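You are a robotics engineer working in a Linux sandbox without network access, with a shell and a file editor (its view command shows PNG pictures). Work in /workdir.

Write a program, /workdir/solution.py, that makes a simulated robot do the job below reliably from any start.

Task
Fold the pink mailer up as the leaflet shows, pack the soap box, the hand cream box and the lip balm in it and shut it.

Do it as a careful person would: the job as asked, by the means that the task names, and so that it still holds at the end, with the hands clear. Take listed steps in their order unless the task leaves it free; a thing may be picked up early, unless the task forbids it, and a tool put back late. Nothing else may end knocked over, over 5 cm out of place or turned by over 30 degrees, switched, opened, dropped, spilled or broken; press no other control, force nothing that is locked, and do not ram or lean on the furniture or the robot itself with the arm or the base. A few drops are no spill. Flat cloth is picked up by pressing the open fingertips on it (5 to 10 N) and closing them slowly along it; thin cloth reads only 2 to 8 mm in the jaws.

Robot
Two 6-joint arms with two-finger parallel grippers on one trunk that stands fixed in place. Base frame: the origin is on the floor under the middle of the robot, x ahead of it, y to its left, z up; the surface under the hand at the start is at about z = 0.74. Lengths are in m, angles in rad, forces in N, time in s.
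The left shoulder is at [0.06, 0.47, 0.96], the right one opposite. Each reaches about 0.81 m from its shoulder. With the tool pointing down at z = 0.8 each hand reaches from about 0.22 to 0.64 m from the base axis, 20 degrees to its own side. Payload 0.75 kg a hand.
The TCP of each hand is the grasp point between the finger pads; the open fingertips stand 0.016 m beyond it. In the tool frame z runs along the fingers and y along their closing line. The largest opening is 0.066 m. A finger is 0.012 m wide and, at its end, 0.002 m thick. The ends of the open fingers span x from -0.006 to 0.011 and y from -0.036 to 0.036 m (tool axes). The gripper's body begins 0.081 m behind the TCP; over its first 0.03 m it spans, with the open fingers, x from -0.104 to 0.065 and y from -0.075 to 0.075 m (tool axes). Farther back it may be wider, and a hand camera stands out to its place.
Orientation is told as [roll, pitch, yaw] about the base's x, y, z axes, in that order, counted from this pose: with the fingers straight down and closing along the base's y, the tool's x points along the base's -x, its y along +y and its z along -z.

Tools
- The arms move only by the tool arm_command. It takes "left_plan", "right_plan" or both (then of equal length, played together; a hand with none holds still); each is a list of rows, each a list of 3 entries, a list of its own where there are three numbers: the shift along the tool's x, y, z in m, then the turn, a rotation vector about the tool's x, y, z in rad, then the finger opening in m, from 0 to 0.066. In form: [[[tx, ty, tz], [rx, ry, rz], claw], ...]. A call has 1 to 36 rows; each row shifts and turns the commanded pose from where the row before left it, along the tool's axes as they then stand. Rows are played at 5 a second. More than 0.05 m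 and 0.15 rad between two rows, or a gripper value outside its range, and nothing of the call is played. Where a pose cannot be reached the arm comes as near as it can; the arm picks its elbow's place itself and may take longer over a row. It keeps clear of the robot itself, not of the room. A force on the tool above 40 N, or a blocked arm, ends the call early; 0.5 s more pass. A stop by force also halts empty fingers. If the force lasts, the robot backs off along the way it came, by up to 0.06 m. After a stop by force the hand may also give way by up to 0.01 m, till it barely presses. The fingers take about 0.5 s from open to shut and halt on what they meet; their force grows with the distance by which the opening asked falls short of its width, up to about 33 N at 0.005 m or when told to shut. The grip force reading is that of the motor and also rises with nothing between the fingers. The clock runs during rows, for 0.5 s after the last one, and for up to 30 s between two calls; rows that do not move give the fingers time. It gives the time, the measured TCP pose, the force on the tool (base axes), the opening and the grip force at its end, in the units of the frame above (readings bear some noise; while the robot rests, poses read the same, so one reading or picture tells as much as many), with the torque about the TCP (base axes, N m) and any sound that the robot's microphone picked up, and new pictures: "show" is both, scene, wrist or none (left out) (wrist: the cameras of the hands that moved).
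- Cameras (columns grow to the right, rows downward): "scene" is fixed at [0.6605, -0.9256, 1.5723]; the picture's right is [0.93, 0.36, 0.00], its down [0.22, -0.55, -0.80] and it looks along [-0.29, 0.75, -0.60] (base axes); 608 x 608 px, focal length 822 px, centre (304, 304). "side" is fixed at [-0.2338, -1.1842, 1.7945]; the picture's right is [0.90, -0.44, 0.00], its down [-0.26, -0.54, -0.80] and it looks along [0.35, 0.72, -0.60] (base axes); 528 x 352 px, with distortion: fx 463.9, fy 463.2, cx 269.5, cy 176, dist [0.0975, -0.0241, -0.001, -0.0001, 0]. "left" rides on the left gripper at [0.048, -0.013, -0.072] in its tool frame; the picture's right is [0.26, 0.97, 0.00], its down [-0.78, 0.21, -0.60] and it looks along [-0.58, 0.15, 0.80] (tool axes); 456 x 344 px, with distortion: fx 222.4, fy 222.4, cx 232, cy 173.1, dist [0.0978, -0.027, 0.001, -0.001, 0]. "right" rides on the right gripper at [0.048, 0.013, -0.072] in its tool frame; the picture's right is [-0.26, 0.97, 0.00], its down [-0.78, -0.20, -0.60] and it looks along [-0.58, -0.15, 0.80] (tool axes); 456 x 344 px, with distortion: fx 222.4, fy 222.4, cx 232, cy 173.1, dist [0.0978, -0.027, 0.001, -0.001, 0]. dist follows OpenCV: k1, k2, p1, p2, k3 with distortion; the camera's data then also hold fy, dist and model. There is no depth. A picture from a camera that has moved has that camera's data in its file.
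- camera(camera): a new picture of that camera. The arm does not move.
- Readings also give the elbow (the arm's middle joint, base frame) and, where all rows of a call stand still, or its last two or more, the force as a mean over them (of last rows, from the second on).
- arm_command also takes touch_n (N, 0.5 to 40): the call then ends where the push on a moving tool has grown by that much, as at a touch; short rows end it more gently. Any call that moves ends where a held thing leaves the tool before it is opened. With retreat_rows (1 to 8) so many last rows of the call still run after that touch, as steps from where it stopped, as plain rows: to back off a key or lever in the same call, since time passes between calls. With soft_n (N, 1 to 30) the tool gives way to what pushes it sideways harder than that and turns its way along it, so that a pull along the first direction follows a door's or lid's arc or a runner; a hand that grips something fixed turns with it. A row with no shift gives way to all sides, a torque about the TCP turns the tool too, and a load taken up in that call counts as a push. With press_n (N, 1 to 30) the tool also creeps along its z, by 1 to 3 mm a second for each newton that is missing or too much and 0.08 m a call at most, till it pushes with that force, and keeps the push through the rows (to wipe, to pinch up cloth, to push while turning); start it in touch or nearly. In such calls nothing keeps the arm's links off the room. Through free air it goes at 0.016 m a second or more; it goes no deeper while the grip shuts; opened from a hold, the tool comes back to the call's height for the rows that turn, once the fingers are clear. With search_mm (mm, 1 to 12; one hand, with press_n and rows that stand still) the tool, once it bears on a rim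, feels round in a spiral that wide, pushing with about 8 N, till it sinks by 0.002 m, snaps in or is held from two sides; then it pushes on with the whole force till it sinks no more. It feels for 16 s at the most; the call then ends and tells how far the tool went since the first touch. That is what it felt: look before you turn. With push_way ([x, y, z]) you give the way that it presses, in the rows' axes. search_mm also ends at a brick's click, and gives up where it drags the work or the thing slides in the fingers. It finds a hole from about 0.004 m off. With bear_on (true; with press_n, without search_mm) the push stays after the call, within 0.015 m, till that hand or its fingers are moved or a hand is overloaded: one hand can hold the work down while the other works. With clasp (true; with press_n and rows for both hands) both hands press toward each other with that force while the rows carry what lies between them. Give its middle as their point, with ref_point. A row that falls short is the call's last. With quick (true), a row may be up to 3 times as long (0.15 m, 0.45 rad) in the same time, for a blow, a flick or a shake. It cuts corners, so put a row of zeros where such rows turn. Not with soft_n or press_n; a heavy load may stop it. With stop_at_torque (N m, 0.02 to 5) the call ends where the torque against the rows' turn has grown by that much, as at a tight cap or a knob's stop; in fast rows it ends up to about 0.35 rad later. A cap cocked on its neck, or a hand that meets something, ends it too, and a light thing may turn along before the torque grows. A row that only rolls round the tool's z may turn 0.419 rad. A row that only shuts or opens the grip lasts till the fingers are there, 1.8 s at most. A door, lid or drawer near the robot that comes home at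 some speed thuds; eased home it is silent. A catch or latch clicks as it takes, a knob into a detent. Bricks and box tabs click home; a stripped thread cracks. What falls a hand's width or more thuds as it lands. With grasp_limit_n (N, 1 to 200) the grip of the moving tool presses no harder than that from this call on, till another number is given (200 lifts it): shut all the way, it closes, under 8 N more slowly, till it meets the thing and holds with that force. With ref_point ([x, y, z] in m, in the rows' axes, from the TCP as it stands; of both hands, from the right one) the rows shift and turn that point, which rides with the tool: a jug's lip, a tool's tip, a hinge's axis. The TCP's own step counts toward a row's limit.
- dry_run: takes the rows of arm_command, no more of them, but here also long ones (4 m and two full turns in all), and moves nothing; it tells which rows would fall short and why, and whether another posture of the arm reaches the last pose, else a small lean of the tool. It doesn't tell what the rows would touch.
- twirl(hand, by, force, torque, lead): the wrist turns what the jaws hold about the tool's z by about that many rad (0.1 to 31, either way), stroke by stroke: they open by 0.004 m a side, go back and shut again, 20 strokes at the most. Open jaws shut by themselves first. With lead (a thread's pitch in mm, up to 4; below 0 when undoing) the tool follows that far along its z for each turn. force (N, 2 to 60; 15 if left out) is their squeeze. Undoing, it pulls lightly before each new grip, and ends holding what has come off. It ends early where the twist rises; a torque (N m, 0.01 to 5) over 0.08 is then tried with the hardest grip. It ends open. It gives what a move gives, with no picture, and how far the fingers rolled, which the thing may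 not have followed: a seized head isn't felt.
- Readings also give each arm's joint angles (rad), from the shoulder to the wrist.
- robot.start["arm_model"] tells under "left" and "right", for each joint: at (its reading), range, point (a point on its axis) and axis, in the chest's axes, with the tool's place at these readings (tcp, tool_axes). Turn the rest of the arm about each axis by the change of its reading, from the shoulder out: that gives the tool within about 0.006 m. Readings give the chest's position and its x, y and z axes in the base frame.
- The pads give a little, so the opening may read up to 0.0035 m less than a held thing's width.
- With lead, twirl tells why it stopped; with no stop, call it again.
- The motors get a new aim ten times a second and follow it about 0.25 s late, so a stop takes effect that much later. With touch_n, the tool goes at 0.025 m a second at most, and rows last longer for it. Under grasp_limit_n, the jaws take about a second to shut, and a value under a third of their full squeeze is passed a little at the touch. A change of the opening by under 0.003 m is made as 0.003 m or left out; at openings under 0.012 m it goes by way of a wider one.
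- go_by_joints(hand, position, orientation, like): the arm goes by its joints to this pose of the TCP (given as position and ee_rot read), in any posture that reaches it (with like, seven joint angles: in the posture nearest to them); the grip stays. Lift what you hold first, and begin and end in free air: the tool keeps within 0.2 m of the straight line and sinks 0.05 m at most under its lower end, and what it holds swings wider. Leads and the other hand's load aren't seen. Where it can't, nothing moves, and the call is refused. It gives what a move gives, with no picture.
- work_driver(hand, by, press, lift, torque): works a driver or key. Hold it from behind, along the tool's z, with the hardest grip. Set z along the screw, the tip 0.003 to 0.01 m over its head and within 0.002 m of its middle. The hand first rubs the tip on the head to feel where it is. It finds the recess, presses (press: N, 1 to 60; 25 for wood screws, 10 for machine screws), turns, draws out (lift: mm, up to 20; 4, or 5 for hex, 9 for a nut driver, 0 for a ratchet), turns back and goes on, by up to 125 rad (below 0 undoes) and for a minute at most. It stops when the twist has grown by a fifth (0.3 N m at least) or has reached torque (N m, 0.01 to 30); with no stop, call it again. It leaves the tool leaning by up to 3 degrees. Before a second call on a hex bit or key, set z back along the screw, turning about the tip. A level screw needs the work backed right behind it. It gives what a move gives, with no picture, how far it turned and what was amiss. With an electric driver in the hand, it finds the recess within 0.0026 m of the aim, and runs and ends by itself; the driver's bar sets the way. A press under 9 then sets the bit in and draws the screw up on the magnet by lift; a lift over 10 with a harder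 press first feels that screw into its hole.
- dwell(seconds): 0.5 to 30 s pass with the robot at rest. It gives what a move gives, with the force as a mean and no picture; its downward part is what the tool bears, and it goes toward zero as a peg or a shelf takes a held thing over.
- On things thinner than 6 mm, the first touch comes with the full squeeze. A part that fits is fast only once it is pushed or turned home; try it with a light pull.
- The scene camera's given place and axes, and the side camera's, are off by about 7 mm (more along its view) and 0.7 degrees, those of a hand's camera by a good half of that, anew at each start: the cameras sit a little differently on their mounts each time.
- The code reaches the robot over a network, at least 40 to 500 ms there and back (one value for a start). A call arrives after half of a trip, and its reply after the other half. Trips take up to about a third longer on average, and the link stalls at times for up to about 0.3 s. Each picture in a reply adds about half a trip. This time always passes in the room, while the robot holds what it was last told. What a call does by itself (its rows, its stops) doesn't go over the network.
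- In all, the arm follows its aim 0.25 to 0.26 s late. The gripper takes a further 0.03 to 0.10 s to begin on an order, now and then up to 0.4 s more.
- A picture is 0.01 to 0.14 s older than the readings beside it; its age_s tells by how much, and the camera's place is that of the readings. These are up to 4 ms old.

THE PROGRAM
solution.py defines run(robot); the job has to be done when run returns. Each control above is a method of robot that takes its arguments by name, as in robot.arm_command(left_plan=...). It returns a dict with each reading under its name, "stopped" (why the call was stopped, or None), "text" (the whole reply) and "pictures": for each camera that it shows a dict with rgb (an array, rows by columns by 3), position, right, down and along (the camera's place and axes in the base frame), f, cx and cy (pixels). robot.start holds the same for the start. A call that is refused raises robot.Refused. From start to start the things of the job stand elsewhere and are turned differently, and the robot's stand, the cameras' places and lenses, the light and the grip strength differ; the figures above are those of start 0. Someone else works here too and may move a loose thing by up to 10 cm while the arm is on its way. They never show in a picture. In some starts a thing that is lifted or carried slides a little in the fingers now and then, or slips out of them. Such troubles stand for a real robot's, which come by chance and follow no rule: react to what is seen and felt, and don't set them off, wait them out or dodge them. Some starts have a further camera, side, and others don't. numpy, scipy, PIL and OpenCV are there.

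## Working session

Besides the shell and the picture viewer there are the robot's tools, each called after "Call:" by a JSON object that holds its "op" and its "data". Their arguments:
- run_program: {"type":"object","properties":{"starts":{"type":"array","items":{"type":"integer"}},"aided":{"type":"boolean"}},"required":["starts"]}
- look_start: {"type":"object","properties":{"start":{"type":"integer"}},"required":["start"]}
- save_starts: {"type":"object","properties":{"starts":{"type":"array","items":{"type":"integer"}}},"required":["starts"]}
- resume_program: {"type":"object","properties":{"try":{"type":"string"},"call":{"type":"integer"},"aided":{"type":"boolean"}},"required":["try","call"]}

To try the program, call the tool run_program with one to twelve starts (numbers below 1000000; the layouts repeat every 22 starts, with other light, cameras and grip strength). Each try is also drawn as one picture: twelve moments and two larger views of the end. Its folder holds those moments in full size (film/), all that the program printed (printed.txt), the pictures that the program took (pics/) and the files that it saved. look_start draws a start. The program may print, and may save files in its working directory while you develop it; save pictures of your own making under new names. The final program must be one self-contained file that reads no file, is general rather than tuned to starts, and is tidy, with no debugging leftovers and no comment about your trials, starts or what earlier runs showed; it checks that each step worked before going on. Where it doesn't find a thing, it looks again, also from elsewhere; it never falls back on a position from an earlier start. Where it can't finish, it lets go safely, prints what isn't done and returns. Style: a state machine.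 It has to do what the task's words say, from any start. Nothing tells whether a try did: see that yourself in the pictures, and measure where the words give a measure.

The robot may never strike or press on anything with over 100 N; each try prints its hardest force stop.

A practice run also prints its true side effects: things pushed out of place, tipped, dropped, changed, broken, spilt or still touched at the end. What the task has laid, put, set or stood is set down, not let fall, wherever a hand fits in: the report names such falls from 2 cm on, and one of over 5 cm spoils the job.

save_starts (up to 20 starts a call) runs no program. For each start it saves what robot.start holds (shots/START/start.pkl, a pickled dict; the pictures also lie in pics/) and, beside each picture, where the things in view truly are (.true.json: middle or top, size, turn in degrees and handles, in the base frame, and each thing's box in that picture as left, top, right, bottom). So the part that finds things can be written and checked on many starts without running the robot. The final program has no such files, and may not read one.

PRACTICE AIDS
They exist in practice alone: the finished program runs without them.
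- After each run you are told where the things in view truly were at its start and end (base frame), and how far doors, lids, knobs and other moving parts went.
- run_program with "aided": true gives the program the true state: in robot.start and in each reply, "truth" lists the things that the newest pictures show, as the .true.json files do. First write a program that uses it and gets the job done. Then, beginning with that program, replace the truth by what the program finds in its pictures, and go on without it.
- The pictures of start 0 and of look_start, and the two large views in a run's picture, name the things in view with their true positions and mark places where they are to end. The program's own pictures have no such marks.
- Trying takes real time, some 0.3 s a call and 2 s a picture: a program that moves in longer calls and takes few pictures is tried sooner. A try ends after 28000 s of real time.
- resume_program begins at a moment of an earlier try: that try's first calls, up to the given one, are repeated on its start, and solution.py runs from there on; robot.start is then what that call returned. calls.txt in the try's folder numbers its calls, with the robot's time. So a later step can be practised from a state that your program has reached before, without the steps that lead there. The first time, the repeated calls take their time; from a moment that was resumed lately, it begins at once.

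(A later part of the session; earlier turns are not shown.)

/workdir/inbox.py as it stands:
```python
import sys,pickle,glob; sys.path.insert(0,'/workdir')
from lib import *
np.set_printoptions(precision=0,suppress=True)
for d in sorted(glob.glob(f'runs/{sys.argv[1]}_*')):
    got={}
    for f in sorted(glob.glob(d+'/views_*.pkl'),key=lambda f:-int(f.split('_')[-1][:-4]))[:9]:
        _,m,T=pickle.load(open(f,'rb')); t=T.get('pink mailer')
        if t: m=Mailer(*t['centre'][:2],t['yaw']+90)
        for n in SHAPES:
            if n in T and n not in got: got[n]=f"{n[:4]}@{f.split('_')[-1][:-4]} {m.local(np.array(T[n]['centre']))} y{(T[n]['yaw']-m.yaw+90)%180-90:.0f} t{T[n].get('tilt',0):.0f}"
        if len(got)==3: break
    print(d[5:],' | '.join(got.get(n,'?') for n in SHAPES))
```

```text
truly, parts that move: pink mailer right lid wing turns from 90 (shut) to 0 (open) degrees: 0 at the start, 0 to 90.1 on the way, 89 at the end; pink mailer right back ear turns from 90 (shut) to 0 (open) degrees: 0 at the start, -6.5 to 140.3 on the way, 89.5 at the end; pink mailer left outer wall turns from 90 (shut) to 0 (open) degrees: -0 at the start, -3.8 to 90.3 on the way, 89.6 at the end; pink mailer left wall top turns from 90 (shut) to 0 (open) degrees: 0 at the start, -0.1 to 98.6 on the way, 88.5 at the end; pink mailer right inner wall turns from 90 (shut) to 0 (open) degrees: 0 at the start, -0.1 to 106.6 on the way, 84.4 at the end; pink mailer right wall top turns from 90 (shut) to 0 (open) degrees: 0 at the start, -1.6 to 95 on the way, 94.9 at the end; pink mailer left front ear turns from 90 (shut) to 0 (open) degrees: -0 at the start, -27.1 to 149.3 on the way, 89.5 at the end; pink mailer left inner wall turns from 90 (shut) to 0 (open) degrees: 0 at the start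, 0 to 105.9 on the way, 90.8 at the end
pack the soap box: an item slipped out of the fingers

start 46: the program ran to its end; ended at 1775 s after 880 calls; force stops 1, the hardest at 40 N; side effects: none; picture: runs/084_start46/film.png
truly, at the start (base frame, m): pink mailer middle [0.277, 0.09, 0.741], turned -119.0 degrees; soap box middle [0.502, -0.235, 0.748], turned 113.0 degrees; pink mailer inside top [0.281, 0.088, 0.743], turned -119.0 degrees; hand cream box middle [0.36, -0.227, 0.748], turned -76.0 degrees; lip balm middle [0.374, 0.407, 0.748], turned 75.0 degrees; pink mailer left outer wall middle [0.341, 0.203, 0.741], turned to -0.0 degrees (shut 90.0, open 0.0); pink mailer left wall top middle [0.358, 0.234, 0.741], turned to 0.0 degrees (shut 90.0, open 0.0); pink mailer left inner wall middle [0.375, 0.264, 0.741], turned to 0.0 degrees (shut 90.0, open 0.0); pink mailer right lid wing middle [0.375, -0.092, 0.741], turned to 0.0 degrees (shut 90.0, open 0.0); pink mailer right back ear middle [0.294, -0.057, 0.741], turned to 0.0 degrees (shut 90.0, open 0.0); pink mailer left back ear middle [0.411, 0.152, 0.741], turned to 0.0 degrees (shut 90.0, open 0.0); pink mailer left front ear middle [0.26, 0.237, 0.741], turned to -0.0 degrees (shut 90.0, open 0.0); caddy handle middle [0.325, -0.355, 0.812], turned -180.0 degrees; pink mailer right wall top middle [0.196, -0.054, 0.741], turned to 0.0 degrees (shut 90.0, open 0.0); pink mailer right inner wall middle [0.18, -0.084, 0.741], turned to 0.0 degrees (shut 90.0, open 0.0); pink mailer right outer wall middle [0.213, -0.023, 0.741], turned to -0.0 degrees (shut 90.0, open 0.0)
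truly, at the end (base frame, m): caddy handle middle [0.325, -0.355, 0.812], turned -180.0 degrees; orange bottle middle [0.405, -0.415, 0.782], turned -90.0 degrees; purple cap middle [0.295, -0.435, 0.754], turned -180.0 degrees; pink mailer left wall top middle [0.419, 0.115, 0.805], turned to 90.0 degrees (shut 90.0, open 0.0); purple bottle middle [0.405, -0.49, 0.782], turned -90.0 degrees; pink mailer left outer wall middle [0.419, 0.118, 0.773], turned to 89.6 degrees (shut 90.0, open 0.0); pink mailer right wall top middle [0.403, -0.075, 0.804], turned to 94.7 degrees (shut 90.0, open 0.0); pink mailer left lid wing middle [0.419, 0.107, 0.779], turned to 89.0 degrees (shut 90.0, open 0.0); pink mailer left inner wall middle [0.418, 0.111, 0.774], turned to 89.4 degrees (shut 90.0, open 0.0); green cap middle [0.295, -0.505, 0.754], turned -180.0 degrees; pink mailer right outer wall middle [0.403, -0.078, 0.773], turned to 89.6 degrees (shut 90.0, open 0.0); pink mailer right lid wing middle [0.405, -0.068, 0.779], turned to 88.3 degrees (shut 90.0, open 0.0); pink mailer right inner wall middle [0.403, -0.072, 0.773], turned to 85.3 degrees (shut 90.0, open 0.0); green bottle middle [0.405, -0.565, 0.782], turned -90.0 degrees; pink mailer lid middle [0.411, 0.02, 0.802], turned to 91.5 degrees (shut 90.0, open 0.0); pink mailer front wall middle [0.354, 0.024, 0.773], turned to 89.4 degrees (shut 90.0, open 0.0)
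truly, parts that move: pink mailer left outer wall turns from 90 (shut) to 0 (open) degrees: -0 at the start, -4.7 to 90.4 on the way, 89.6 at the end; pink mailer left wall top turns from 90 (shut) to 0 (open) degrees: 0 at the start, 0 to 98.6 on the way, 90 at the end; pink mailer left inner wall turns from 90 (shut) to 0 (open) degrees: 0 at the start, 0 to 106.7 on the way, 89.4 at the end; pink mailer right lid wing turns from 90 (shut) to 0 (open) degrees: 0 at the start, 0 to 91.8 on the way, 88.3 at the end; pink mailer right back ear turns from 90 (shut) to 0 (open) degrees: 0 at the start, -1 to 138.1 on the way, 89.5 at the end; pink mailer left back ear turns from 90 (shut) to 0 (open) degrees: 0 at the start, -11.2 to 136.8 on the way, 89.5 at the end; pink mailer left front ear turns from 90 (shut) to 0 (open) degrees: -0 at the start, -22.5 to 144.9 on the way, 89.5 at the end; pink mailer right wall top turns from 90 (shut) to 0 (open) degrees: 0 at the start, -0.3 to 99.2 on the way, 94.7 at the end
make room: the fingers missed the hand cream box
lift the right side: stopped in row 6 (left hand): the force on the tool passed its limit at 40 N (the readings are from after the stop); the commanded pose is now the measured one
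pack the lip balm: the fingers missed the lip balm
pack the lip balm: an item slipped out of the fingers

start 47: the program ran to its end; ended at 1567 s after 759 calls; force stops 0; side effects: none; picture: runs/084_start47/film.png
truly, at the start (base frame, m): pink mailer middle [0.351, -0.08, 0.741], turned -59.0 degrees; soap box middle [0.307, -0.333, 0.748], turned 51.0 degrees; pink mailer inside top [0.354, -0.078, 0.743], turned -59.0 degrees; hand cream box middle [0.65, -0.157, 0.748], turned 40.0 degrees; lip balm middle [0.495, 0.374, 0.748], turned 134.0 degrees; pink mailer left back ear middle [0.364, 0.067, 0.741], turned to 0.0 degrees (shut 90.0, open 0.0); pink mailer left wall top middle [0.266, 0.061, 0.741], turned to 0.0 degrees (shut 90.0, open 0.0); pink mailer left outer wall middle [0.284, 0.031, 0.741], turned to -0.0 degrees (shut 90.0, open 0.0); pink mailer left inner wall middle [0.249, 0.091, 0.741], turned to 0.0 degrees (shut 90.0, open 0.0); pink mailer left lid wing middle [0.444, 0.104, 0.741], turned to 0.0 degrees (shut 90.0, open 0.0); pink mailer back wall middle [0.427, -0.035, 0.741], turned to -0.0 degrees (shut 90.0, open 0.0); pink mailer left front ear middle [0.215, -0.022, 0.741], turned to -0.0 degrees (shut 90.0, open 0.0); pink mailer lid middle [0.501, 0.009, 0.741], turned to -0.0 degrees (shut 90.0, open 0.0); pink mailer front wall middle [0.276, -0.125, 0.741], turned to 0.0 degrees (shut 90.0, open 0.0); pink mailer right front ear middle [0.338, -0.228, 0.741], turned to -0.0 degrees (shut 90.0, open 0.0); caddy handle middle [0.375, -0.405, 0.812], turned 180.0 degrees
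truly, at the end (base frame, m): caddy handle middle [0.375, -0.405, 0.812], turned 180.0 degrees; pink mailer left wall top middle [0.413, 0.105, 0.804], turned to 93.9 degrees (shut 90.0, open 0.0); purple cap middle [0.345, -0.485, 0.754], turned 180.0 degrees; pink mailer right wall top middle [0.399, -0.085, 0.804], turned to 93.6 degrees (shut 90.0, open 0.0); orange bottle middle [0.455, -0.465, 0.782], turned -90.0 degrees; pink mailer left outer wall middle [0.413, 0.108, 0.773], turned to 89.6 degrees (shut 90.0, open 0.0); pink mailer left lid wing middle [0.414, 0.097, 0.779], turned to 89.0 degrees (shut 90.0, open 0.0); pink mailer right outer wall middle [0.399, -0.088, 0.773], turned to 89.6 degrees (shut 90.0, open 0.0); pink mailer right lid wing middle [0.401, -0.077, 0.779], turned to 89.0 degrees (shut 90.0, open 0.0); pink mailer right inner wall middle [0.399, -0.081, 0.773], turned to 85.8 degrees (shut 90.0, open 0.0); green cap middle [0.345, -0.555, 0.754], turned 180.0 degrees; purple bottle middle [0.455, -0.54, 0.782], turned -90.0 degrees; pink mailer lid middle [0.407, 0.01, 0.802], turned to 91.5 degrees (shut 90.0, open 0.0); pink mailer front wall middle [0.349, 0.014, 0.773], turned to 89.4 degrees (shut 90.0, open 0.0); pink mailer tuck flap middle [0.352, 0.014, 0.772], turned to 88.1 degrees (shut 90.0, open 0.0); pink mailer back wall middle [0.462, 0.006, 0.773], turned to 90.9 degrees (shut 90.0, open 0.0)
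truly, parts that move: pink mailer left back ear turns from 90 (shut) to 0 (open) degrees: 0 at the start, -8 to 141 on the way, 89.5 at the end; pink mailer left wall top turns from 90 (shut) to 0 (open) degrees: 0 at the start, -0.1 to 99.3 on the way, 93.9 at the end; pink mailer left outer wall turns from 90 (shut) to 0 (open) degrees: -0 at the start, -2.3 to 90.4 on the way, 89.6 at the end; pink mailer left inner wall turns from 90 (shut) to 0 (open) degrees: 0 at the start, 0 to 107 on the way, 85.5 at the end; pink mailer left lid wing turns from 90 (shut) to 0 (open) degrees: 0 at the start, -1.8 to 92.5 on the way, 89 at the end; pink mailer back wall turns from 90 (shut) to 0 (open) degrees: -0 at the start, -0 to 116.7 on the way, 90.9 at the end; pink mailer left front ear turns from 90 (shut) to 0 (open) degrees: -0 at the start, -31.5 to 148.6 on the way, 89.5 at the end; pink mailer lid turns from 90 (shut) to 0 (open) degrees: -0 at the start, -23.8 to 91.5 on the way, 91.5 at the end

start 49: the program ran to its end; ended at 1403 s after 759 calls; force stops 0; side effects: none; picture: runs/084_start49/film.png
truly, at the start (base frame, m): pink mailer middle [0.299, -0.036, 0.741], turned -77.0 degrees; soap box middle [0.362, -0.336, 0.748], turned 6.0 degrees; pink mailer inside top [0.303, -0.035, 0.743], turned -77.0 degrees; hand cream box middle [0.602, -0.33, 0.748], turned 137.0 degrees; lip balm middle [0.326, 0.419, 0.748], turned -86.0 degrees; pink mailer right inner wall middle [0.345, -0.23, 0.741], turned to 0.0 degrees (shut 90.0, open 0.0); pink mailer right wall top middle [0.337, -0.196, 0.741], turned to 0.0 degrees (shut 90.0, open 0.0); pink mailer right back ear middle [0.411, -0.133, 0.741], turned to 0.0 degrees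 (shut 90.0, open 0.0); pink mailer right outer wall middle [0.329, -0.163, 0.741], turned to -0.0 degrees (shut 90.0, open 0.0); pink mailer right lid wing middle [0.494, -0.103, 0.741], turned to 0.0 degrees (shut 90.0, open 0.0); caddy handle middle [0.325, -0.455, 0.812], turned 180.0 degrees; pink mailer right front ear middle [0.242, -0.173, 0.741], turned to -0.0 degrees (shut 90.0, open 0.0); pink mailer left outer wall middle [0.269, 0.09, 0.741], turned to -0.0 degrees (shut 90.0, open 0.0); pink mailer left wall top middle [0.261, 0.124, 0.741], turned to 0.0 degrees (shut 90.0, open 0.0); pink mailer left inner wall middle [0.253, 0.158, 0.741], turned to 0.0 degrees (shut 90.0, open 0.0); pink mailer left back ear middle [0.355, 0.101, 0.741], turned to 0.0 degrees (shut 90.0, open 0.0)
truly, at the end (base frame, m): caddy handle middle [0.325, -0.455, 0.812], turned 180.0 degrees; pink mailer left wall top middle [0.421, 0.097, 0.804], turned to 93.7 degrees (shut 90.0, open 0.0); pink mailer right wall top middle [0.422, -0.093, 0.804], turned to 90.8 degrees (shut 90.0, open 0.0); pink mailer left outer wall middle [0.421, 0.1, 0.773], turned to 89.6 degrees (shut 90.0, open 0.0); orange bottle middle [0.405, -0.515, 0.782], turned -90.0 degrees; pink mailer right outer wall middle [0.422, -0.097, 0.773], turned to 89.6 degrees (shut 90.0, open 0.0); pink mailer left lid wing middle [0.422, 0.089, 0.779], turned to 89.0 degrees (shut 90.0, open 0.0); pink mailer left inner wall middle [0.421, 0.093, 0.773], turned to 85.6 degrees (shut 90.0, open 0.0); pink mailer right lid wing middle [0.423, -0.086, 0.779], turned to 87.9 degrees (shut 90.0, open 0.0); pink mailer right inner wall middle [0.422, -0.09, 0.773], turned to 89.6 degrees (shut 90.0, open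 0.0); purple cap middle [0.295, -0.535, 0.754], turned 180.0 degrees; pink mailer lid middle [0.422, 0.002, 0.802], turned to 91.5 degrees (shut 90.0, open 0.0); purple bottle middle [0.405, -0.59, 0.782], turned -90.0 degrees; pink mailer front wall middle [0.364, 0.002, 0.773], turned to 89.4 degrees (shut 90.0, open 0.0); pink mailer tuck flap middle [0.368, 0.002, 0.772], turned to 88.1 degrees (shut 90.0, open 0.0); green cap middle [0.295, -0.605, 0.754], turned 180.0 degrees
truly, parts that move: pink mailer right inner wall turns from 90 (shut) to 0 (open) degrees: 0 at the start, 0 to 106.7 on the way, 89.6 at the end; pink mailer right wall top turns from 90 (shut) to 0 (open) degrees: 0 at the start, 0 to 99.1 on the way, 90.8 at the end; pink mailer right back ear turns from 90 (shut) to 0 (open) degrees: 0 at the start, -6.7 to 136.5 on the way, 89.5 at the end; pink mailer right outer wall turns from 90 (shut) to 0 (open) degrees: -0 at the start, -0.5 to 90.4 on the way, 89.6 at the end; pink mailer right lid wing turns from 90 (shut) to 0 (open) degrees: 0 at the start, 0 to 89.8 on the way, 87.9 at the end; pink mailer right front ear turns from 90 (shut) to 0 (open) degrees: -0 at the start, -27.8 to 142.2 on the way, 89.5 at the end; pink mailer left outer wall turns from 90 (shut) to 0 (open) degrees: -0 at the start, -4.7 to 90.4 on the way, 89.6 at the end; pink mailer left wall top turns from 90 (shut) to 0 (open) degrees: 0 at the start, -1.1 to 99.3 on the way, 93.7 at the end

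start 50: the program ran to its end; ended at 1581 s after 864 calls; force stops 0; side effects: none; picture: runs/084_start50/film.png
truly, at the start (base frame, m): pink mailer middle [0.313, -0.018, 0.741], turned -63.0 degrees; soap box middle [0.573, -0.217, 0.748], turned 169.0 degrees; pink mailer inside top [0.317, -0.016, 0.743], turned -63.0 degrees; hand cream box middle [0.445, -0.362, 0.748], turned 71.0 degrees; lip balm middle [0.419, 0.311, 0.748], turned 117.0 degrees; caddy handle middle [0.375, -0.405, 0.812], turned 180.0 degrees; pink mailer right inner wall middle [0.403, -0.195, 0.741], turned to 0.0 degrees (shut 90.0, open 0.0); pink mailer right wall top middle [0.388, -0.165, 0.741], turned to 0.0 degrees (shut 90.0, open 0.0); pink mailer right front ear middle [0.29, -0.164, 0.741], turned to -0.0 degrees (shut 90.0, open 0.0); pink mailer right outer wall middle [0.372, -0.134, 0.741], turned to -0.0 degrees (shut 90.0, open 0.0); pink mailer left back ear middle [0.336, 0.128, 0.741], turned to 0.0 degrees (shut 90.0, open 0.0); pink mailer left outer wall middle [0.254, 0.098, 0.741], turned to -0.0 degrees (shut 90.0, open 0.0); pink mailer left lid wing middle [0.419, 0.16, 0.741], turned to 0.0 degrees (shut 90.0, open 0.0); pink mailer left wall top middle [0.239, 0.129, 0.741], turned to 0.0 degrees (shut 90.0, open 0.0); pink mailer right back ear middle [0.445, -0.086, 0.741], turned to 0.0 degrees (shut 90.0, open 0.0); pink mailer left inner wall middle [0.223, 0.16, 0.741], turned to 0.0 degrees (shut 90.0, open 0.0)
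truly, at the end (base frame, m): caddy handle middle [0.375, -0.405, 0.812], turned 180.0 degrees; pink mailer left wall top middle [0.407, 0.109, 0.804], turned to 93.0 degrees (shut 90.0, open 0.0); purple cap middle [0.345, -0.485, 0.754], turned 180.0 degrees; pink mailer left outer wall middle [0.407, 0.112, 0.773], turned to 89.6 degrees (shut 90.0, open 0.0); pink mailer left lid wing middle [0.409, 0.101, 0.779], turned to 89.0 degrees (shut 90.0, open 0.0); orange bottle middle [0.455, -0.465, 0.782], turned -90.0 degrees; pink mailer left inner wall middle [0.407, 0.105, 0.773], turned to 86.4 degrees (shut 90.0, open 0.0); pink mailer right wall top middle [0.413, -0.082, 0.805], turned to 84.5 degrees (shut 90.0, open 0.0); pink mailer right outer wall middle [0.413, -0.085, 0.773], turned to 89.6 degrees (shut 90.0, open 0.0); pink mailer right inner wall middle [0.413, -0.078, 0.774], turned to 95.9 degrees (shut 90.0, open 0.0); pink mailer right lid wing middle [0.414, -0.074, 0.779], turned to 87.9 degrees (shut 90.0, open 0.0); green cap middle [0.345, -0.555, 0.754], turned 180.0 degrees; purple bottle middle [0.455, -0.54, 0.782], turned -90.0 degrees; pink mailer lid middle [0.411, 0.014, 0.802], turned to 91.5 degrees (shut 90.0, open 0.0); pink mailer front wall middle [0.353, 0.012, 0.773], turned to 89.4 degrees (shut 90.0, open 0.0); pink mailer back wall middle [0.466, 0.015, 0.773], turned to 90.9 degrees (shut 90.0, open 0.0)
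truly, parts that move: pink mailer right inner wall turns from 90 (shut) to 0 (open) degrees: 0 at the start, -0.2 to 107 on the way, 95.9 at the end; pink mailer right wall top turns from 90 (shut) to 0 (open) degrees: 0 at the start, -0.1 to 96.2 on the way, 84.5 at the end; pink mailer right front ear turns from 90 (shut) to 0 (open) degrees: -0 at the start, -19.2 to 139.6 on the way, 89.5 at the end; pink mailer right outer wall turns from 90 (shut) to 0 (open) degrees: -0 at the start, -0 to 90.4 on the way, 89.6 at the end; pink mailer left back ear turns from 90 (shut) to 0 (open) degrees: 0 at the start, -16.2 to 123.3 on the way, 89.5 at the end; pink mailer left outer wall turns from 90 (shut) to 0 (open) degrees: -0 at the start, -3.7 to 90.4 on the way, 89.6 at the end; pink mailer left lid wing turns from 90 (shut) to 0 (open) degrees: 0 at the start, -2.2 to 90.2 on the way, 89 at the end; pink mailer left wall top turns from 90 (shut) to 0 (open) degrees: 0 at the start, 0 to 98.8 on the way, 93 at the end
pack the soap box: an item slipped out of the fingers
pack the lip balm: the fingers missed the lip balm

start 51: the program ran to its end; ended at 1574 s after 781 calls; force stops 0; side effects: none; picture: runs/084_start51/film.png
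truly, at the start (base frame, m): pink mailer middle [0.304, 0.03, 0.741], turned -102.0 degrees; soap box middle [0.313, -0.315, 0.748], turned 43.0 degrees; pink mailer inside top [0.308, 0.029, 0.743], turned -102.0 degrees; hand cream box middle [0.394, -0.226, 0.748], turned 86.0 degrees; lip balm middle [0.484, 0.231, 0.748], turned -93.0 degrees; caddy handle middle [0.375, -0.405, 0.812], turned 180.0 degrees; orange bottle middle [0.455, -0.465, 0.782], turned -90.0 degrees; purple bottle middle [0.455, -0.54, 0.782], turned -90.0 degrees; purple cap middle [0.345, -0.485, 0.754], turned 180.0 degrees; pink mailer left outer wall middle [0.332, 0.157, 0.741], turned to -0.0 degrees (shut 90.0, open 0.0); pink mailer right lid wing middle [0.451, -0.116, 0.741], turned to 0.0 degrees (shut 90.0, open 0.0); pink mailer left wall top middle [0.34, 0.191, 0.741], turned to 0.0 degrees (shut 90.0, open 0.0); pink mailer left front ear middle [0.246, 0.165, 0.741], turned to -0.0 degrees (shut 90.0, open 0.0); pink mailer left back ear middle [0.415, 0.128, 0.741], turned to 0.0 degrees (shut 90.0, open 0.0); pink mailer left inner wall middle [0.347, 0.224, 0.741], turned to 0.0 degrees (shut 90.0, open 0.0); green cap middle [0.345, -0.555, 0.754], turned 180.0 degrees
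truly, at the end (base frame, m): caddy handle middle [0.375, -0.405, 0.812], turned 180.0 degrees; pink mailer left wall top middle [0.415, 0.116, 0.805], turned to 88.9 degrees (shut 90.0, open 0.0); pink mailer left outer wall middle [0.415, 0.119, 0.773], turned to 89.6 degrees (shut 90.0, open 0.0); purple cap middle [0.345, -0.485, 0.754], turned 180.0 degrees; pink mailer left lid wing middle [0.416, 0.108, 0.779], turned to 89.0 degrees (shut 90.0, open 0.0); pink mailer left inner wall middle [0.415, 0.112, 0.774], turned to 90.4 degrees (shut 90.0, open 0.0); orange bottle middle [0.455, -0.465, 0.782], turned -90.0 degrees; pink mailer right wall top middle [0.406, -0.075, 0.804], turned to 92.6 degrees (shut 90.0, open 0.0); pink mailer right outer wall middle [0.406, -0.078, 0.773], turned to 89.6 degrees (shut 90.0, open 0.0); pink mailer right lid wing middle [0.408, -0.067, 0.779], turned to 87.9 degrees (shut 90.0, open 0.0); pink mailer right inner wall middle [0.406, -0.071, 0.773], turned to 87.8 degrees (shut 90.0, open 0.0); green cap middle [0.345, -0.555, 0.754], turned 180.0 degrees; pink mailer lid middle [0.411, 0.02, 0.802], turned to 91.5 degrees (shut 90.0, open 0.0); purple bottle middle [0.455, -0.54, 0.782], turned -90.0 degrees; pink mailer front wall middle [0.354, 0.023, 0.773], turned to 89.4 degrees (shut 90.0, open 0.0); pink mailer back wall middle [0.466, 0.018, 0.773], turned to 90.9 degrees (shut 90.0, open 0.0)
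truly, parts that move: pink mailer left outer wall turns from 90 (shut) to 0 (open) degrees: -0 at the start, -4.3 to 90.4 on the way, 89.6 at the end; pink mailer right lid wing turns from 90 (shut) to 0 (open) degrees: 0 at the start, 0 to 89.4 on the way, 87.9 at the end; pink mailer left wall top turns from 90 (shut) to 0 (open) degrees: 0 at the start, 0 to 95.3 on the way, 88.9 at the end; pink mailer left front ear turns from 90 (shut) to 0 (open) degrees: -0 at the start, -20.3 to 141.1 on the way, 89.5 at the end; pink mailer left back ear turns from 90 (shut) to 0 (open) degrees: 0 at the start, -9 to 134.9 on the way, 89.5 at the end; pink mailer left inner wall turns from 90 (shut) to 0 (open) degrees: 0 at the start, 0 to 107.8 on the way, 90.4 at the end; pink mailer right inner wall turns from 90 (shut) to 0 (open) degrees: 0 at the start, -0.1 to 108.7 on the way, 87.8 at the end; pink mailer right wall top turns from 90 (shut) to 0 (open) degrees: 0 at the start, 0 to 92.6 on the way, 92.6 at the end

start 55: the program ran to its end; ended at 1612 s after 858 calls; force stops 0; side effects: none; picture: runs/084_start55/film.png
truly, at the start (base frame, m): pink mailer middle [0.295, -0.063, 0.741], turned -86.0 degrees; soap box middle [0.494, -0.277, 0.748], turned 132.0 degrees; pink mailer inside top [0.299, -0.062, 0.743], turned -86.0 degrees; hand cream box middle [0.359, -0.384, 0.748], turned -170.0 degrees; lip balm middle [0.409, 0.186, 0.748], turned 105.0 degrees; caddy handle middle [0.325, -0.455, 0.812], turned 180.0 degrees; pink mailer left back ear middle [0.372, 0.063, 0.741], turned to 0.0 degrees (shut 90.0, open 0.0); pink mailer back wall middle [0.383, -0.056, 0.741], turned to -0.0 degrees (shut 90.0, open 0.0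); pink mailer left outer wall middle [0.285, 0.067, 0.741], turned to -0.0 degrees (shut 90.0, open 0.0); pink mailer left wall top middle [0.283, 0.102, 0.741], turned to 0.0 degrees (shut 90.0, open 0.0); pink mailer left lid wing middle [0.461, 0.06, 0.741], turned to 0.0 degrees (shut 90.0, open 0.0); pink mailer lid middle [0.469, -0.049, 0.741], turned to -0.0 degrees (shut 90.0, open 0.0); pink mailer left inner wall middle [0.28, 0.136, 0.741], turned to 0.0 degrees (shut 90.0, open 0.0); pink mailer left front ear middle [0.2, 0.05, 0.741], turned to -0.0 degrees (shut 90.0, open 0.0); pink mailer front wall middle [0.208, -0.069, 0.741], turned to 0.0 degrees (shut 90.0, open 0.0); orange bottle middle [0.405, -0.515, 0.782], turned -90.0 degrees
truly, at the end (base frame, m): caddy handle middle [0.325, -0.455, 0.812], turned 180.0 degrees; pink mailer left wall top middle [0.412, 0.107, 0.804], turned to 93.8 degrees (shut 90.0, open 0.0); pink mailer right wall top middle [0.404, -0.083, 0.804], turned to 94.8 degrees (shut 90.0, open 0.0); pink mailer left outer wall middle [0.412, 0.11, 0.773], turned to 89.6 degrees (shut 90.0, open 0.0); pink mailer left lid wing middle [0.413, 0.099, 0.779], turned to 89.0 degrees (shut 90.0, open 0.0); pink mailer left inner wall middle [0.411, 0.103, 0.773], turned to 85.5 degrees (shut 90.0, open 0.0); orange bottle middle [0.405, -0.515, 0.782], turned -90.0 degrees; pink mailer right outer wall middle [0.404, -0.087, 0.773], turned to 89.6 degrees (shut 90.0, open 0.0); pink mailer right lid wing middle [0.406, -0.076, 0.779], turned to 88.0 degrees (shut 90.0, open 0.0); pink mailer right inner wall middle [0.405, -0.08, 0.773], turned to 85.5 degrees (shut 90.0, open 0.0); purple cap middle [0.295, -0.535, 0.754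], turned 180.0 degrees; pink mailer lid middle [0.409, 0.012, 0.802], turned to 91.5 degrees (shut 90.0, open 0.0); pink mailer front wall middle [0.351, 0.014, 0.773], turned to 89.4 degrees (shut 90.0, open 0.0); purple bottle middle [0.405, -0.59, 0.782], turned -90.0 degrees; green cap middle [0.295, -0.605, 0.754], turned 180.0 degrees; pink mailer back wall middle [0.464, 0.01, 0.773], turned to 90.9 degrees (shut 90.0, open 0.0)
truly, parts that move: pink mailer left back ear turns from 90 (shut) to 0 (open) degrees: 0 at the start, -9.1 to 132.2 on the way, 89.5 at the end; pink mailer back wall turns from 90 (shut) to 0 (open) degrees: -0 at the start, -0 to 115.5 on the way, 90.9 at the end; pink mailer left outer wall turns from 90 (shut) to 0 (open) degrees: -0 at the start, -2 to 90.4 on the way, 89.6 at the end; pink mailer left wall top turns from 90 (shut) to 0 (open) degrees: 0 at the start, 0 to 99.6 on the way, 93.8 at the end; pink mailer left lid wing turns from 90 (shut) to 0 (open) degrees: 0 at the start, -1.7 to 90.7 on the way, 89 at the end; pink mailer lid turns from 90 (shut) to 0 (open) degrees: -0 at the start, -21.8 to 91.5 on the way, 91.5 at the end; pink mailer left inner wall turns from 90 (shut) to 0 (open) degrees: 0 at the start, 0 to 105.7 on the way, 85.5 at the end; pink mailer left front ear turns from 90 (shut) to 0 (open) degrees: -0 at the start, -24.3 to 147.5 on the way, 89.5 at the end

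start 57: the program ran to its end; ended at 1491 s after 730 calls; force stops 0; side effects: none; picture: runs/084_start57/film.png
truly, at the start (base frame, m): pink mailer middle [0.379, 0.022, 0.741], turned -60.0 degrees; soap box middle [0.562, -0.22, 0.748], turned -130.0 degrees; pink mailer inside top [0.382, 0.024, 0.743], turned -60.0 degrees; hand cream box middle [0.468, -0.358, 0.748], turned -145.0 degrees; lip balm middle [0.529, 0.377, 0.748], turned 86.0 degrees; pink mailer left outer wall middle [0.314, 0.135, 0.741], turned to -0.0 degrees (shut 90.0, open 0.0); pink mailer left wall top middle [0.297, 0.165, 0.741], turned to 0.0 degrees (shut 90.0, open 0.0); pink mailer left inner wall middle [0.28, 0.195, 0.741], turned to 0.0 degrees (shut 90.0, open 0.0); pink mailer left back ear middle [0.394, 0.169, 0.741], turned to 0.0 degrees (shut 90.0, open 0.0); pink mailer left front ear middle [0.244, 0.083, 0.741], turned to -0.0 degrees (shut 90.0, open 0.0); pink mailer back wall middle [0.455, 0.066, 0.741], turned to -0.0 degrees (shut 90.0, open 0.0); pink mailer right front ear middle [0.363, -0.125, 0.741], turned to -0.0 degrees (shut 90.0, open 0.0); pink mailer front wall middle [0.303, -0.021, 0.741], turned to 0.0 degrees (shut 90.0, open 0.0); pink mailer left lid wing middle [0.476, 0.205, 0.741], turned to 0.0 degrees (shut 90.0, open 0.0); pink mailer right outer wall middle [0.444, -0.091, 0.741], turned to -0.0 degrees (shut 90.0, open 0.0); pink mailer right wall top middle [0.461, -0.121, 0.741], turned to 0.0 degrees (shut 90.0, open 0.0)
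truly, at the end (base frame, m): caddy handle middle [0.375, -0.405, 0.812], turned 180.0 degrees; pink mailer left wall top middle [0.406, 0.109, 0.805], turned to 88.0 degrees (shut 90.0, open 0.0); purple cap middle [0.345, -0.485, 0.754], turned 180.0 degrees; pink mailer right wall top middle [0.396, -0.082, 0.804], turned to 94.8 degrees (shut 90.0, open 0.0); orange bottle middle [0.455, -0.465, 0.782], turned -90.0 degrees; pink mailer left outer wall middle [0.407, 0.112, 0.773], turned to 89.6 degrees (shut 90.0, open 0.0); pink mailer left lid wing middle [0.407, 0.101, 0.779], turned to 89.0 degrees (shut 90.0, open 0.0); pink mailer right outer wall middle [0.395, -0.085, 0.773], turned to 89.6 degrees (shut 90.0, open 0.0); pink mailer right lid wing middle [0.397, -0.074, 0.779], turned to 88.3 degrees (shut 90.0, open 0.0); pink mailer right inner wall middle [0.396, -0.078, 0.773], turned to 85.3 degrees (shut 90.0, open 0.0); green cap middle [0.345, -0.555, 0.754], turned 180.0 degrees; purple bottle middle [0.455, -0.54, 0.782], turned -90.0 degrees; pink mailer lid middle [0.401, 0.013, 0.802], turned to 91.4 degrees (shut 90.0, open 0.0); pink mailer front wall middle [0.344, 0.017, 0.773], turned to 89.3 degrees (shut 90.0, open 0.0); pink mailer tuck flap middle [0.347, 0.017, 0.772], turned to 88.2 degrees (shut 90.0, open 0.0); pink mailer back wall middle [0.457, 0.01, 0.773], turned to 91.0 degrees (shut 90.0, open 0.0)
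truly, parts that move: pink mailer left outer wall turns from 90 (shut) to 0 (open) degrees: -0 at the start, -3.2 to 90.4 on the way, 89.6 at the end; pink mailer left wall top turns from 90 (shut) to 0 (open) degrees: 0 at the start, 0 to 99 on the way, 88 at the end; pink mailer left inner wall turns from 90 (shut) to 0 (open) degrees: 0 at the start, 0 to 108.7 on the way, 91.3 at the end; pink mailer left back ear turns from 90 (shut) to 0 (open) degrees: 0 at the start, -6.7 to 133.1 on the way, 89.5 at the end; pink mailer left front ear turns from 90 (shut) to 0 (open) degrees: -0 at the start, -24.4 to 149 on the way, 89.5 at the end; pink mailer back wall turns from 90 (shut) to 0 (open) degrees: -0 at the start, -0 to 115.1 on the way, 91 at the end; pink mailer right front ear turns from 90 (shut) to 0 (open) degrees: -0 at the start, -24.4 to 148.4 on the way, 89.5 at the end; pink mailer front wall turns from 90 (shut) to 0 (open) degrees: 0 at the start, 0 to 146.8 on the way, 89.3 at the end
pack the soap box: an item slipped out of the fingers

start 58: the program ran to its end; ended at 1726 s after 926 calls; force stops 0; side effects: none; picture: runs/084_start58/film.png
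truly, at the start (base frame, m): pink mailer middle [0.325, -0.003, 0.741], turned -73.0 degrees; soap box middle [0.283, -0.339, 0.748], turned -116.0 degrees; pink mailer inside top [0.329, -0.002, 0.743], turned -73.0 degrees; hand cream box middle [0.446, -0.337, 0.748], turned 117.0 degrees; lip balm middle [0.37, 0.24, 0.748], turned -12.0 degrees; caddy handle middle [0.325, -0.455, 0.812], turned 180.0 degrees; pink mailer left outer wall middle [0.287, 0.121, 0.741], turned to -0.0 degrees (shut 90.0, open 0.0); pink mailer left back ear middle [0.372, 0.137, 0.741], turned to 0.0 degrees (shut 90.0, open 0.0); pink mailer back wall middle [0.409, 0.023, 0.741], turned to -0.0 degrees (shut 90.0, open 0.0); pink mailer left wall top middle [0.276, 0.154, 0.741], turned to 0.0 degrees (shut 90.0, open 0.0); pink mailer left front ear middle [0.207, 0.086, 0.741], turned to -0.0 degrees (shut 90.0, open 0.0); pink mailer front wall middle [0.241, -0.029, 0.741], turned to 0.0 degrees (shut 90.0, open 0.0); pink mailer left inner wall middle [0.266, 0.187, 0.741], turned to 0.0 degrees (shut 90.0, open 0.0); pink mailer left lid wing middle [0.46, 0.154, 0.741], turned to 0.0 degrees (shut 90.0, open 0.0); pink mailer lid middle [0.492, 0.048, 0.741], turned to -0.0 degrees (shut 90.0, open 0.0); pink mailer right inner wall middle [0.384, -0.194, 0.741], turned to 0.0 degrees (shut 90.0, open 0.0)
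truly, at the end (base frame, m): caddy handle middle [0.325, -0.455, 0.812], turned 180.0 degrees; pink mailer left wall top middle [0.403, 0.106, 0.804], turned to 93.5 degrees (shut 90.0, open 0.0); pink mailer right wall top middle [0.394, -0.084, 0.804], turned to 94.8 degrees (shut 90.0, open 0.0); pink mailer left outer wall middle [0.403, 0.109, 0.773], turned to 89.6 degrees (shut 90.0, open 0.0); pink mailer left lid wing middle [0.404, 0.098, 0.779], turned to 89.0 degrees (shut 90.0, open 0.0); pink mailer left inner wall middle [0.403, 0.102, 0.773], turned to 85.8 degrees (shut 90.0, open 0.0); pink mailer right outer wall middle [0.394, -0.088, 0.773], turned to 89.6 degrees (shut 90.0, open 0.0); pink mailer right lid wing middle [0.396, -0.077, 0.779], turned to 88.0 degrees (shut 90.0, open 0.0); orange bottle middle [0.405, -0.515, 0.782], turned -90.0 degrees; pink mailer right inner wall middle [0.395, -0.081, 0.773], turned to 85.6 degrees (shut 90.0, open 0.0); purple cap middle [0.295, -0.535, 0.754], turned 180.0 degrees; pink mailer lid middle [0.399, 0.011, 0.802], turned to 91.5 degrees (shut 90.0, open 0.0); pink mailer front wall middle [0.342, 0.013, 0.773], turned to 89.4 degrees (shut 90.0, open 0.0); purple bottle middle [0.405, -0.59, 0.782], turned -90.0 degrees; green cap middle [0.295, -0.605, 0.754], turned 180.0 degrees; pink mailer back wall middle [0.455, 0.008, 0.773], turned to 90.9 degrees (shut 90.0, open 0.0)
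truly, parts that move: pink mailer left outer wall turns from 90 (shut) to 0 (open) degrees: -0 at the start, -2.1 to 90.4 on the way, 89.6 at the end; pink mailer left back ear turns from 90 (shut) to 0 (open) degrees: 0 at the start, -8.2 to 129.1 on the way, 89.5 at the end; pink mailer back wall turns from 90 (shut) to 0 (open) degrees: -0 at the start, -0 to 114.4 on the way, 90.9 at the end; pink mailer left wall top turns from 90 (shut) to 0 (open) degrees: 0 at the start, 0 to 99.3 on the way, 93.5 at the end; pink mailer left front ear turns from 90 (shut) to 0 (open) degrees: -0 at the start, -26.9 to 149.3 on the way, 89.5 at the end; pink mailer front wall turns from 90 (shut) to 0 (open) degrees: 0 at the start, 0 to 147.6 on the way, 89.4 at the end; pink mailer left inner wall turns from 90 (shut) to 0 (open) degrees: 0 at the start, 0 to 107.7 on the way, 85.8 at the end; pink mailer left lid wing turns from 90 (shut) to 0 (open) degrees: 0 at the start, -0.9 to 90.6 on the way, 89 at the end

start 60: the program ran to its end; ended at 1687 s after 867 calls; force stops 0; side effects: none; picture: runs/084_start60/film.png
truly, at the start (base frame, m): pink mailer middle [0.362, 0.064, 0.741], turned -126.0 degrees; soap box middle [0.346, -0.317, 0.748], turned -17.0 degrees; pink mailer inside top [0.365, 0.062, 0.743], turned -126.0 degrees; hand cream box middle [0.367, -0.205, 0.748], turned -19.0 degrees; lip balm middle [0.583, 0.257, 0.748], turned -178.0 degrees; pink mailer front wall middle [0.291, 0.116, 0.741], turned to 0.0 degrees (shut 90.0, open 0.0); pink mailer left front ear middle [0.363, 0.212, 0.741], turned to -0.0 degrees (shut 90.0, open 0.0); pink mailer left outer wall middle [0.439, 0.169, 0.741], turned to -0.0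 degrees (shut 90.0, open 0.0); pink mailer left wall top middle [0.459, 0.197, 0.741], turned to 0.0 degrees (shut 90.0, open 0.0); pink mailer right front ear middle [0.222, 0.018, 0.741], turned to -0.0 degrees (shut 90.0, open 0.0); pink mailer back wall middle [0.433, 0.012, 0.741], turned to -0.0 degrees (shut 90.0, open 0.0); pink mailer left inner wall middle [0.48, 0.225, 0.741], turned to 0.0 degrees (shut 90.0, open 0.0); pink mailer left back ear middle [0.503, 0.11, 0.741], turned to 0.0 degrees (shut 90.0, open 0.0); pink mailer right outer wall middle [0.286, -0.041, 0.741], turned to -0.0 degrees (shut 90.0, open 0.0); caddy handle middle [0.375, -0.405, 0.812], turned 180.0 degrees; pink mailer right wall top middle [0.265, -0.069, 0.741], turned to 0.0 degrees (shut 90.0, open 0.0)
truly, at the end (base frame, m): caddy handle middle [0.375, -0.405, 0.812], turned 180.0 degrees; pink mailer left wall top middle [0.414, 0.11, 0.804], turned to 90.8 degrees (shut 90.0, open 0.0); purple cap middle [0.345, -0.485, 0.754], turned 180.0 degrees; orange bottle middle [0.455, -0.465, 0.782], turned -90.0 degrees; pink mailer right wall top middle [0.411, -0.08, 0.804], turned to 94.6 degrees (shut 90.0, open 0.0); pink mailer left outer wall middle [0.414, 0.114, 0.773], turned to 89.6 degrees (shut 90.0, open 0.0); pink mailer left lid wing middle [0.415, 0.103, 0.779], turned to 89.0 degrees (shut 90.0, open 0.0); pink mailer left inner wall middle [0.414, 0.107, 0.773], turned to 88.6 degrees (shut 90.0, open 0.0); pink mailer right outer wall middle [0.411, -0.083, 0.773], turned to 89.6 degrees (shut 90.0, open 0.0); pink mailer right lid wing middle [0.412, -0.072, 0.779], turned to 88.2 degrees (shut 90.0, open 0.0); pink mailer right inner wall middle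 [0.411, -0.076, 0.773], turned to 85.5 degrees (shut 90.0, open 0.0); green cap middle [0.345, -0.555, 0.754], turned 180.0 degrees; purple bottle middle [0.455, -0.54, 0.782], turned -90.0 degrees; pink mailer lid middle [0.413, 0.015, 0.802], turned to 91.2 degrees (shut 90.0, open 0.0); pink mailer front wall middle [0.355, 0.016, 0.773], turned to 89.2 degrees (shut 90.0, open 0.0); pink mailer tuck flap middle [0.358, 0.016, 0.772], turned to 88.4 degrees (shut 90.0, open 0.0)
truly, parts that move: pink mailer front wall turns from 90 (shut) to 0 (open) degrees: 0 at the start, 0 to 148.2 on the way, 89.2 at the end; pink mailer left front ear turns from 90 (shut) to 0 (open) degrees: -0 at the start, -27.8 to 148.1 on the way, 89.5 at the end; pink mailer left outer wall turns from 90 (shut) to 0 (open) degrees: -0 at the start, -3.1 to 90.4 on the way, 89.6 at the end; pink mailer left wall top turns from 90 (shut) to 0 (open) degrees: 0 at the start, 0 to 98.6 on the way, 90.8 at the end; pink mailer right front ear turns from 90 (shut) to 0 (open) degrees: -0 at the start, -27.8 to 146.3 on the way, 89.5 at the end; pink mailer back wall turns from 90 (shut) to 0 (open) degrees: -0 at the start, -0 to 117.5 on the way, 91.2 at the end; pink mailer left inner wall turns from 90 (shut) to 0 (open) degrees: 0 at the start, 0 to 108.8 on the way, 88.6 at the end; pink mailer left back ear turns from 90 (shut) to 0 (open) degrees: 0 at the start, -9.4 to 133.6 on the way, 89.5 at the end
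pack the hand cream box: the hand cream box is not where it was
```

```bash
cd /workdir && rm -rf src_084 && cp -r src src_084 && python sm.py 084 | cut -c1-330; python inbox.py 084 | cut -c1-200
```

```text
084_start42 front@224 front@273#1 soap@683['MISHAP an item slipped out of the fingers', 'thud'] soap@711#1 shut@862 | END done
084_start43 shut@753 | END done
084_start44 soap@614['MISHAP an item slipped out of the fingers'] soap@631#1 shut@762 | END done
084_start46 room@40['MISHAP the fingers missed the hand cream box'] scan@51#1 room@67#1 flapR@376['STOP stopped in row 6 (left hand): the force on ', 'MISHAP stopped in row 6 (left hand): the force o'] flapR@404#1 balm@687['MISHAP the fingers missed the lip balm'] balm@704#1['MISHAP an item slipped out of the fingers'] balm@745#
084_start47 shut@702 | END done
084_start49 shut@704 | END done
084_start50 soap@611['MISHAP an item slipped out of the fingers', 'thud'] soap@639#1 balm@708['MISHAP the fingers missed the lip balm'] balm@727#1 shut@809 | END done
084_start51 shut@725 | END done
084_start55 shut@801 | END done
084_start57 soap@506['MISHAP an item slipped out of the fingers'] soap@537#1 shut@676 | END done
084_start58 earL@269 earL@312#1 wallR@557 wallR@641#1 shut@872 | END done
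084_start60 cream@676['MISHAP the hand cream box is not where it was'] cream@688#1 shut@814 | END done
084_start42 soap@913 [  1. -49.  11.] y4 t0 | hand@913 [  1. -10.  11.] y5 t0 | lip @913 [ 3. 43. 11.] y29 t0
084_start43 soap@803 [  3. -50.  11.] y3 t0 | hand@803 [ 5. -5. 11.] y2 t0 | lip @803 [ 1. 43. 11.] y28 t0
084_start44 soap@811 [  3. -50.  12.] y6 t0 | hand@811 [  4. -10.  12.] y6 t0 | lip @811 [ 2. 44. 11.] y-22 t0
084_start46 soap@873 [  2. -53.  11.] y4 t0 | hand@873 [ 3. -9. 11.] y4 t0 | lip @873 [ 0. 43. 11.] y55 t0
084_start47 soap@752 [  7. -47.  11.] y2 t0 | hand@752 [ 6. -9. 11.] y4 t0 | lip @752 [ 1. 43. 11.] y-47 t0
084_start49 soap@752 [  7. -50.  11.] y4 t0 | hand@752 [ 4. -8. 11.] y0 t0 | lip @752 [ 5. 44. 11.] y-7 t0
084_start50 soap@857 [  8. -51.  11.] y6 t0 | hand@857 [ 4. -7. 11.] y1 t0 | lip @857 [ 2. 44. 11.] y60 t0
084_start51 soap@774 [  9. -51.  11.] y2 t0 | hand@774 [ 7. -7. 11.] y2 t0 | lip @774 [ 7. 45. 11.] y89 t0
084_start55 soap@851 [ -0. -51.  11.] y5 t0 | hand@851 [ 2. -8. 11.] y3 t0 | lip @851 [ 3. 44. 11.] y-76 t0
084_start57 soap@723 [  7. -51.  11.] y3 t0 | hand@723 [ 2. -9. 11.] y-1 t0 | lip @723 [ 6. 44. 11.] y85 t0
084_start58 soap@919 [  6. -49.  11.] y4 t0 | hand@919 [ 2. -8. 11.] y1 t0 | lip @919 [ 2. 44. 11.] y-9 t0
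084_start60 soap@860 [  6. -50.  11.] y0 t0 | hand@860 [  7. -10.  11.] y1 t0 | lip @860 [ 0. 46. 11.] y4 t0
```

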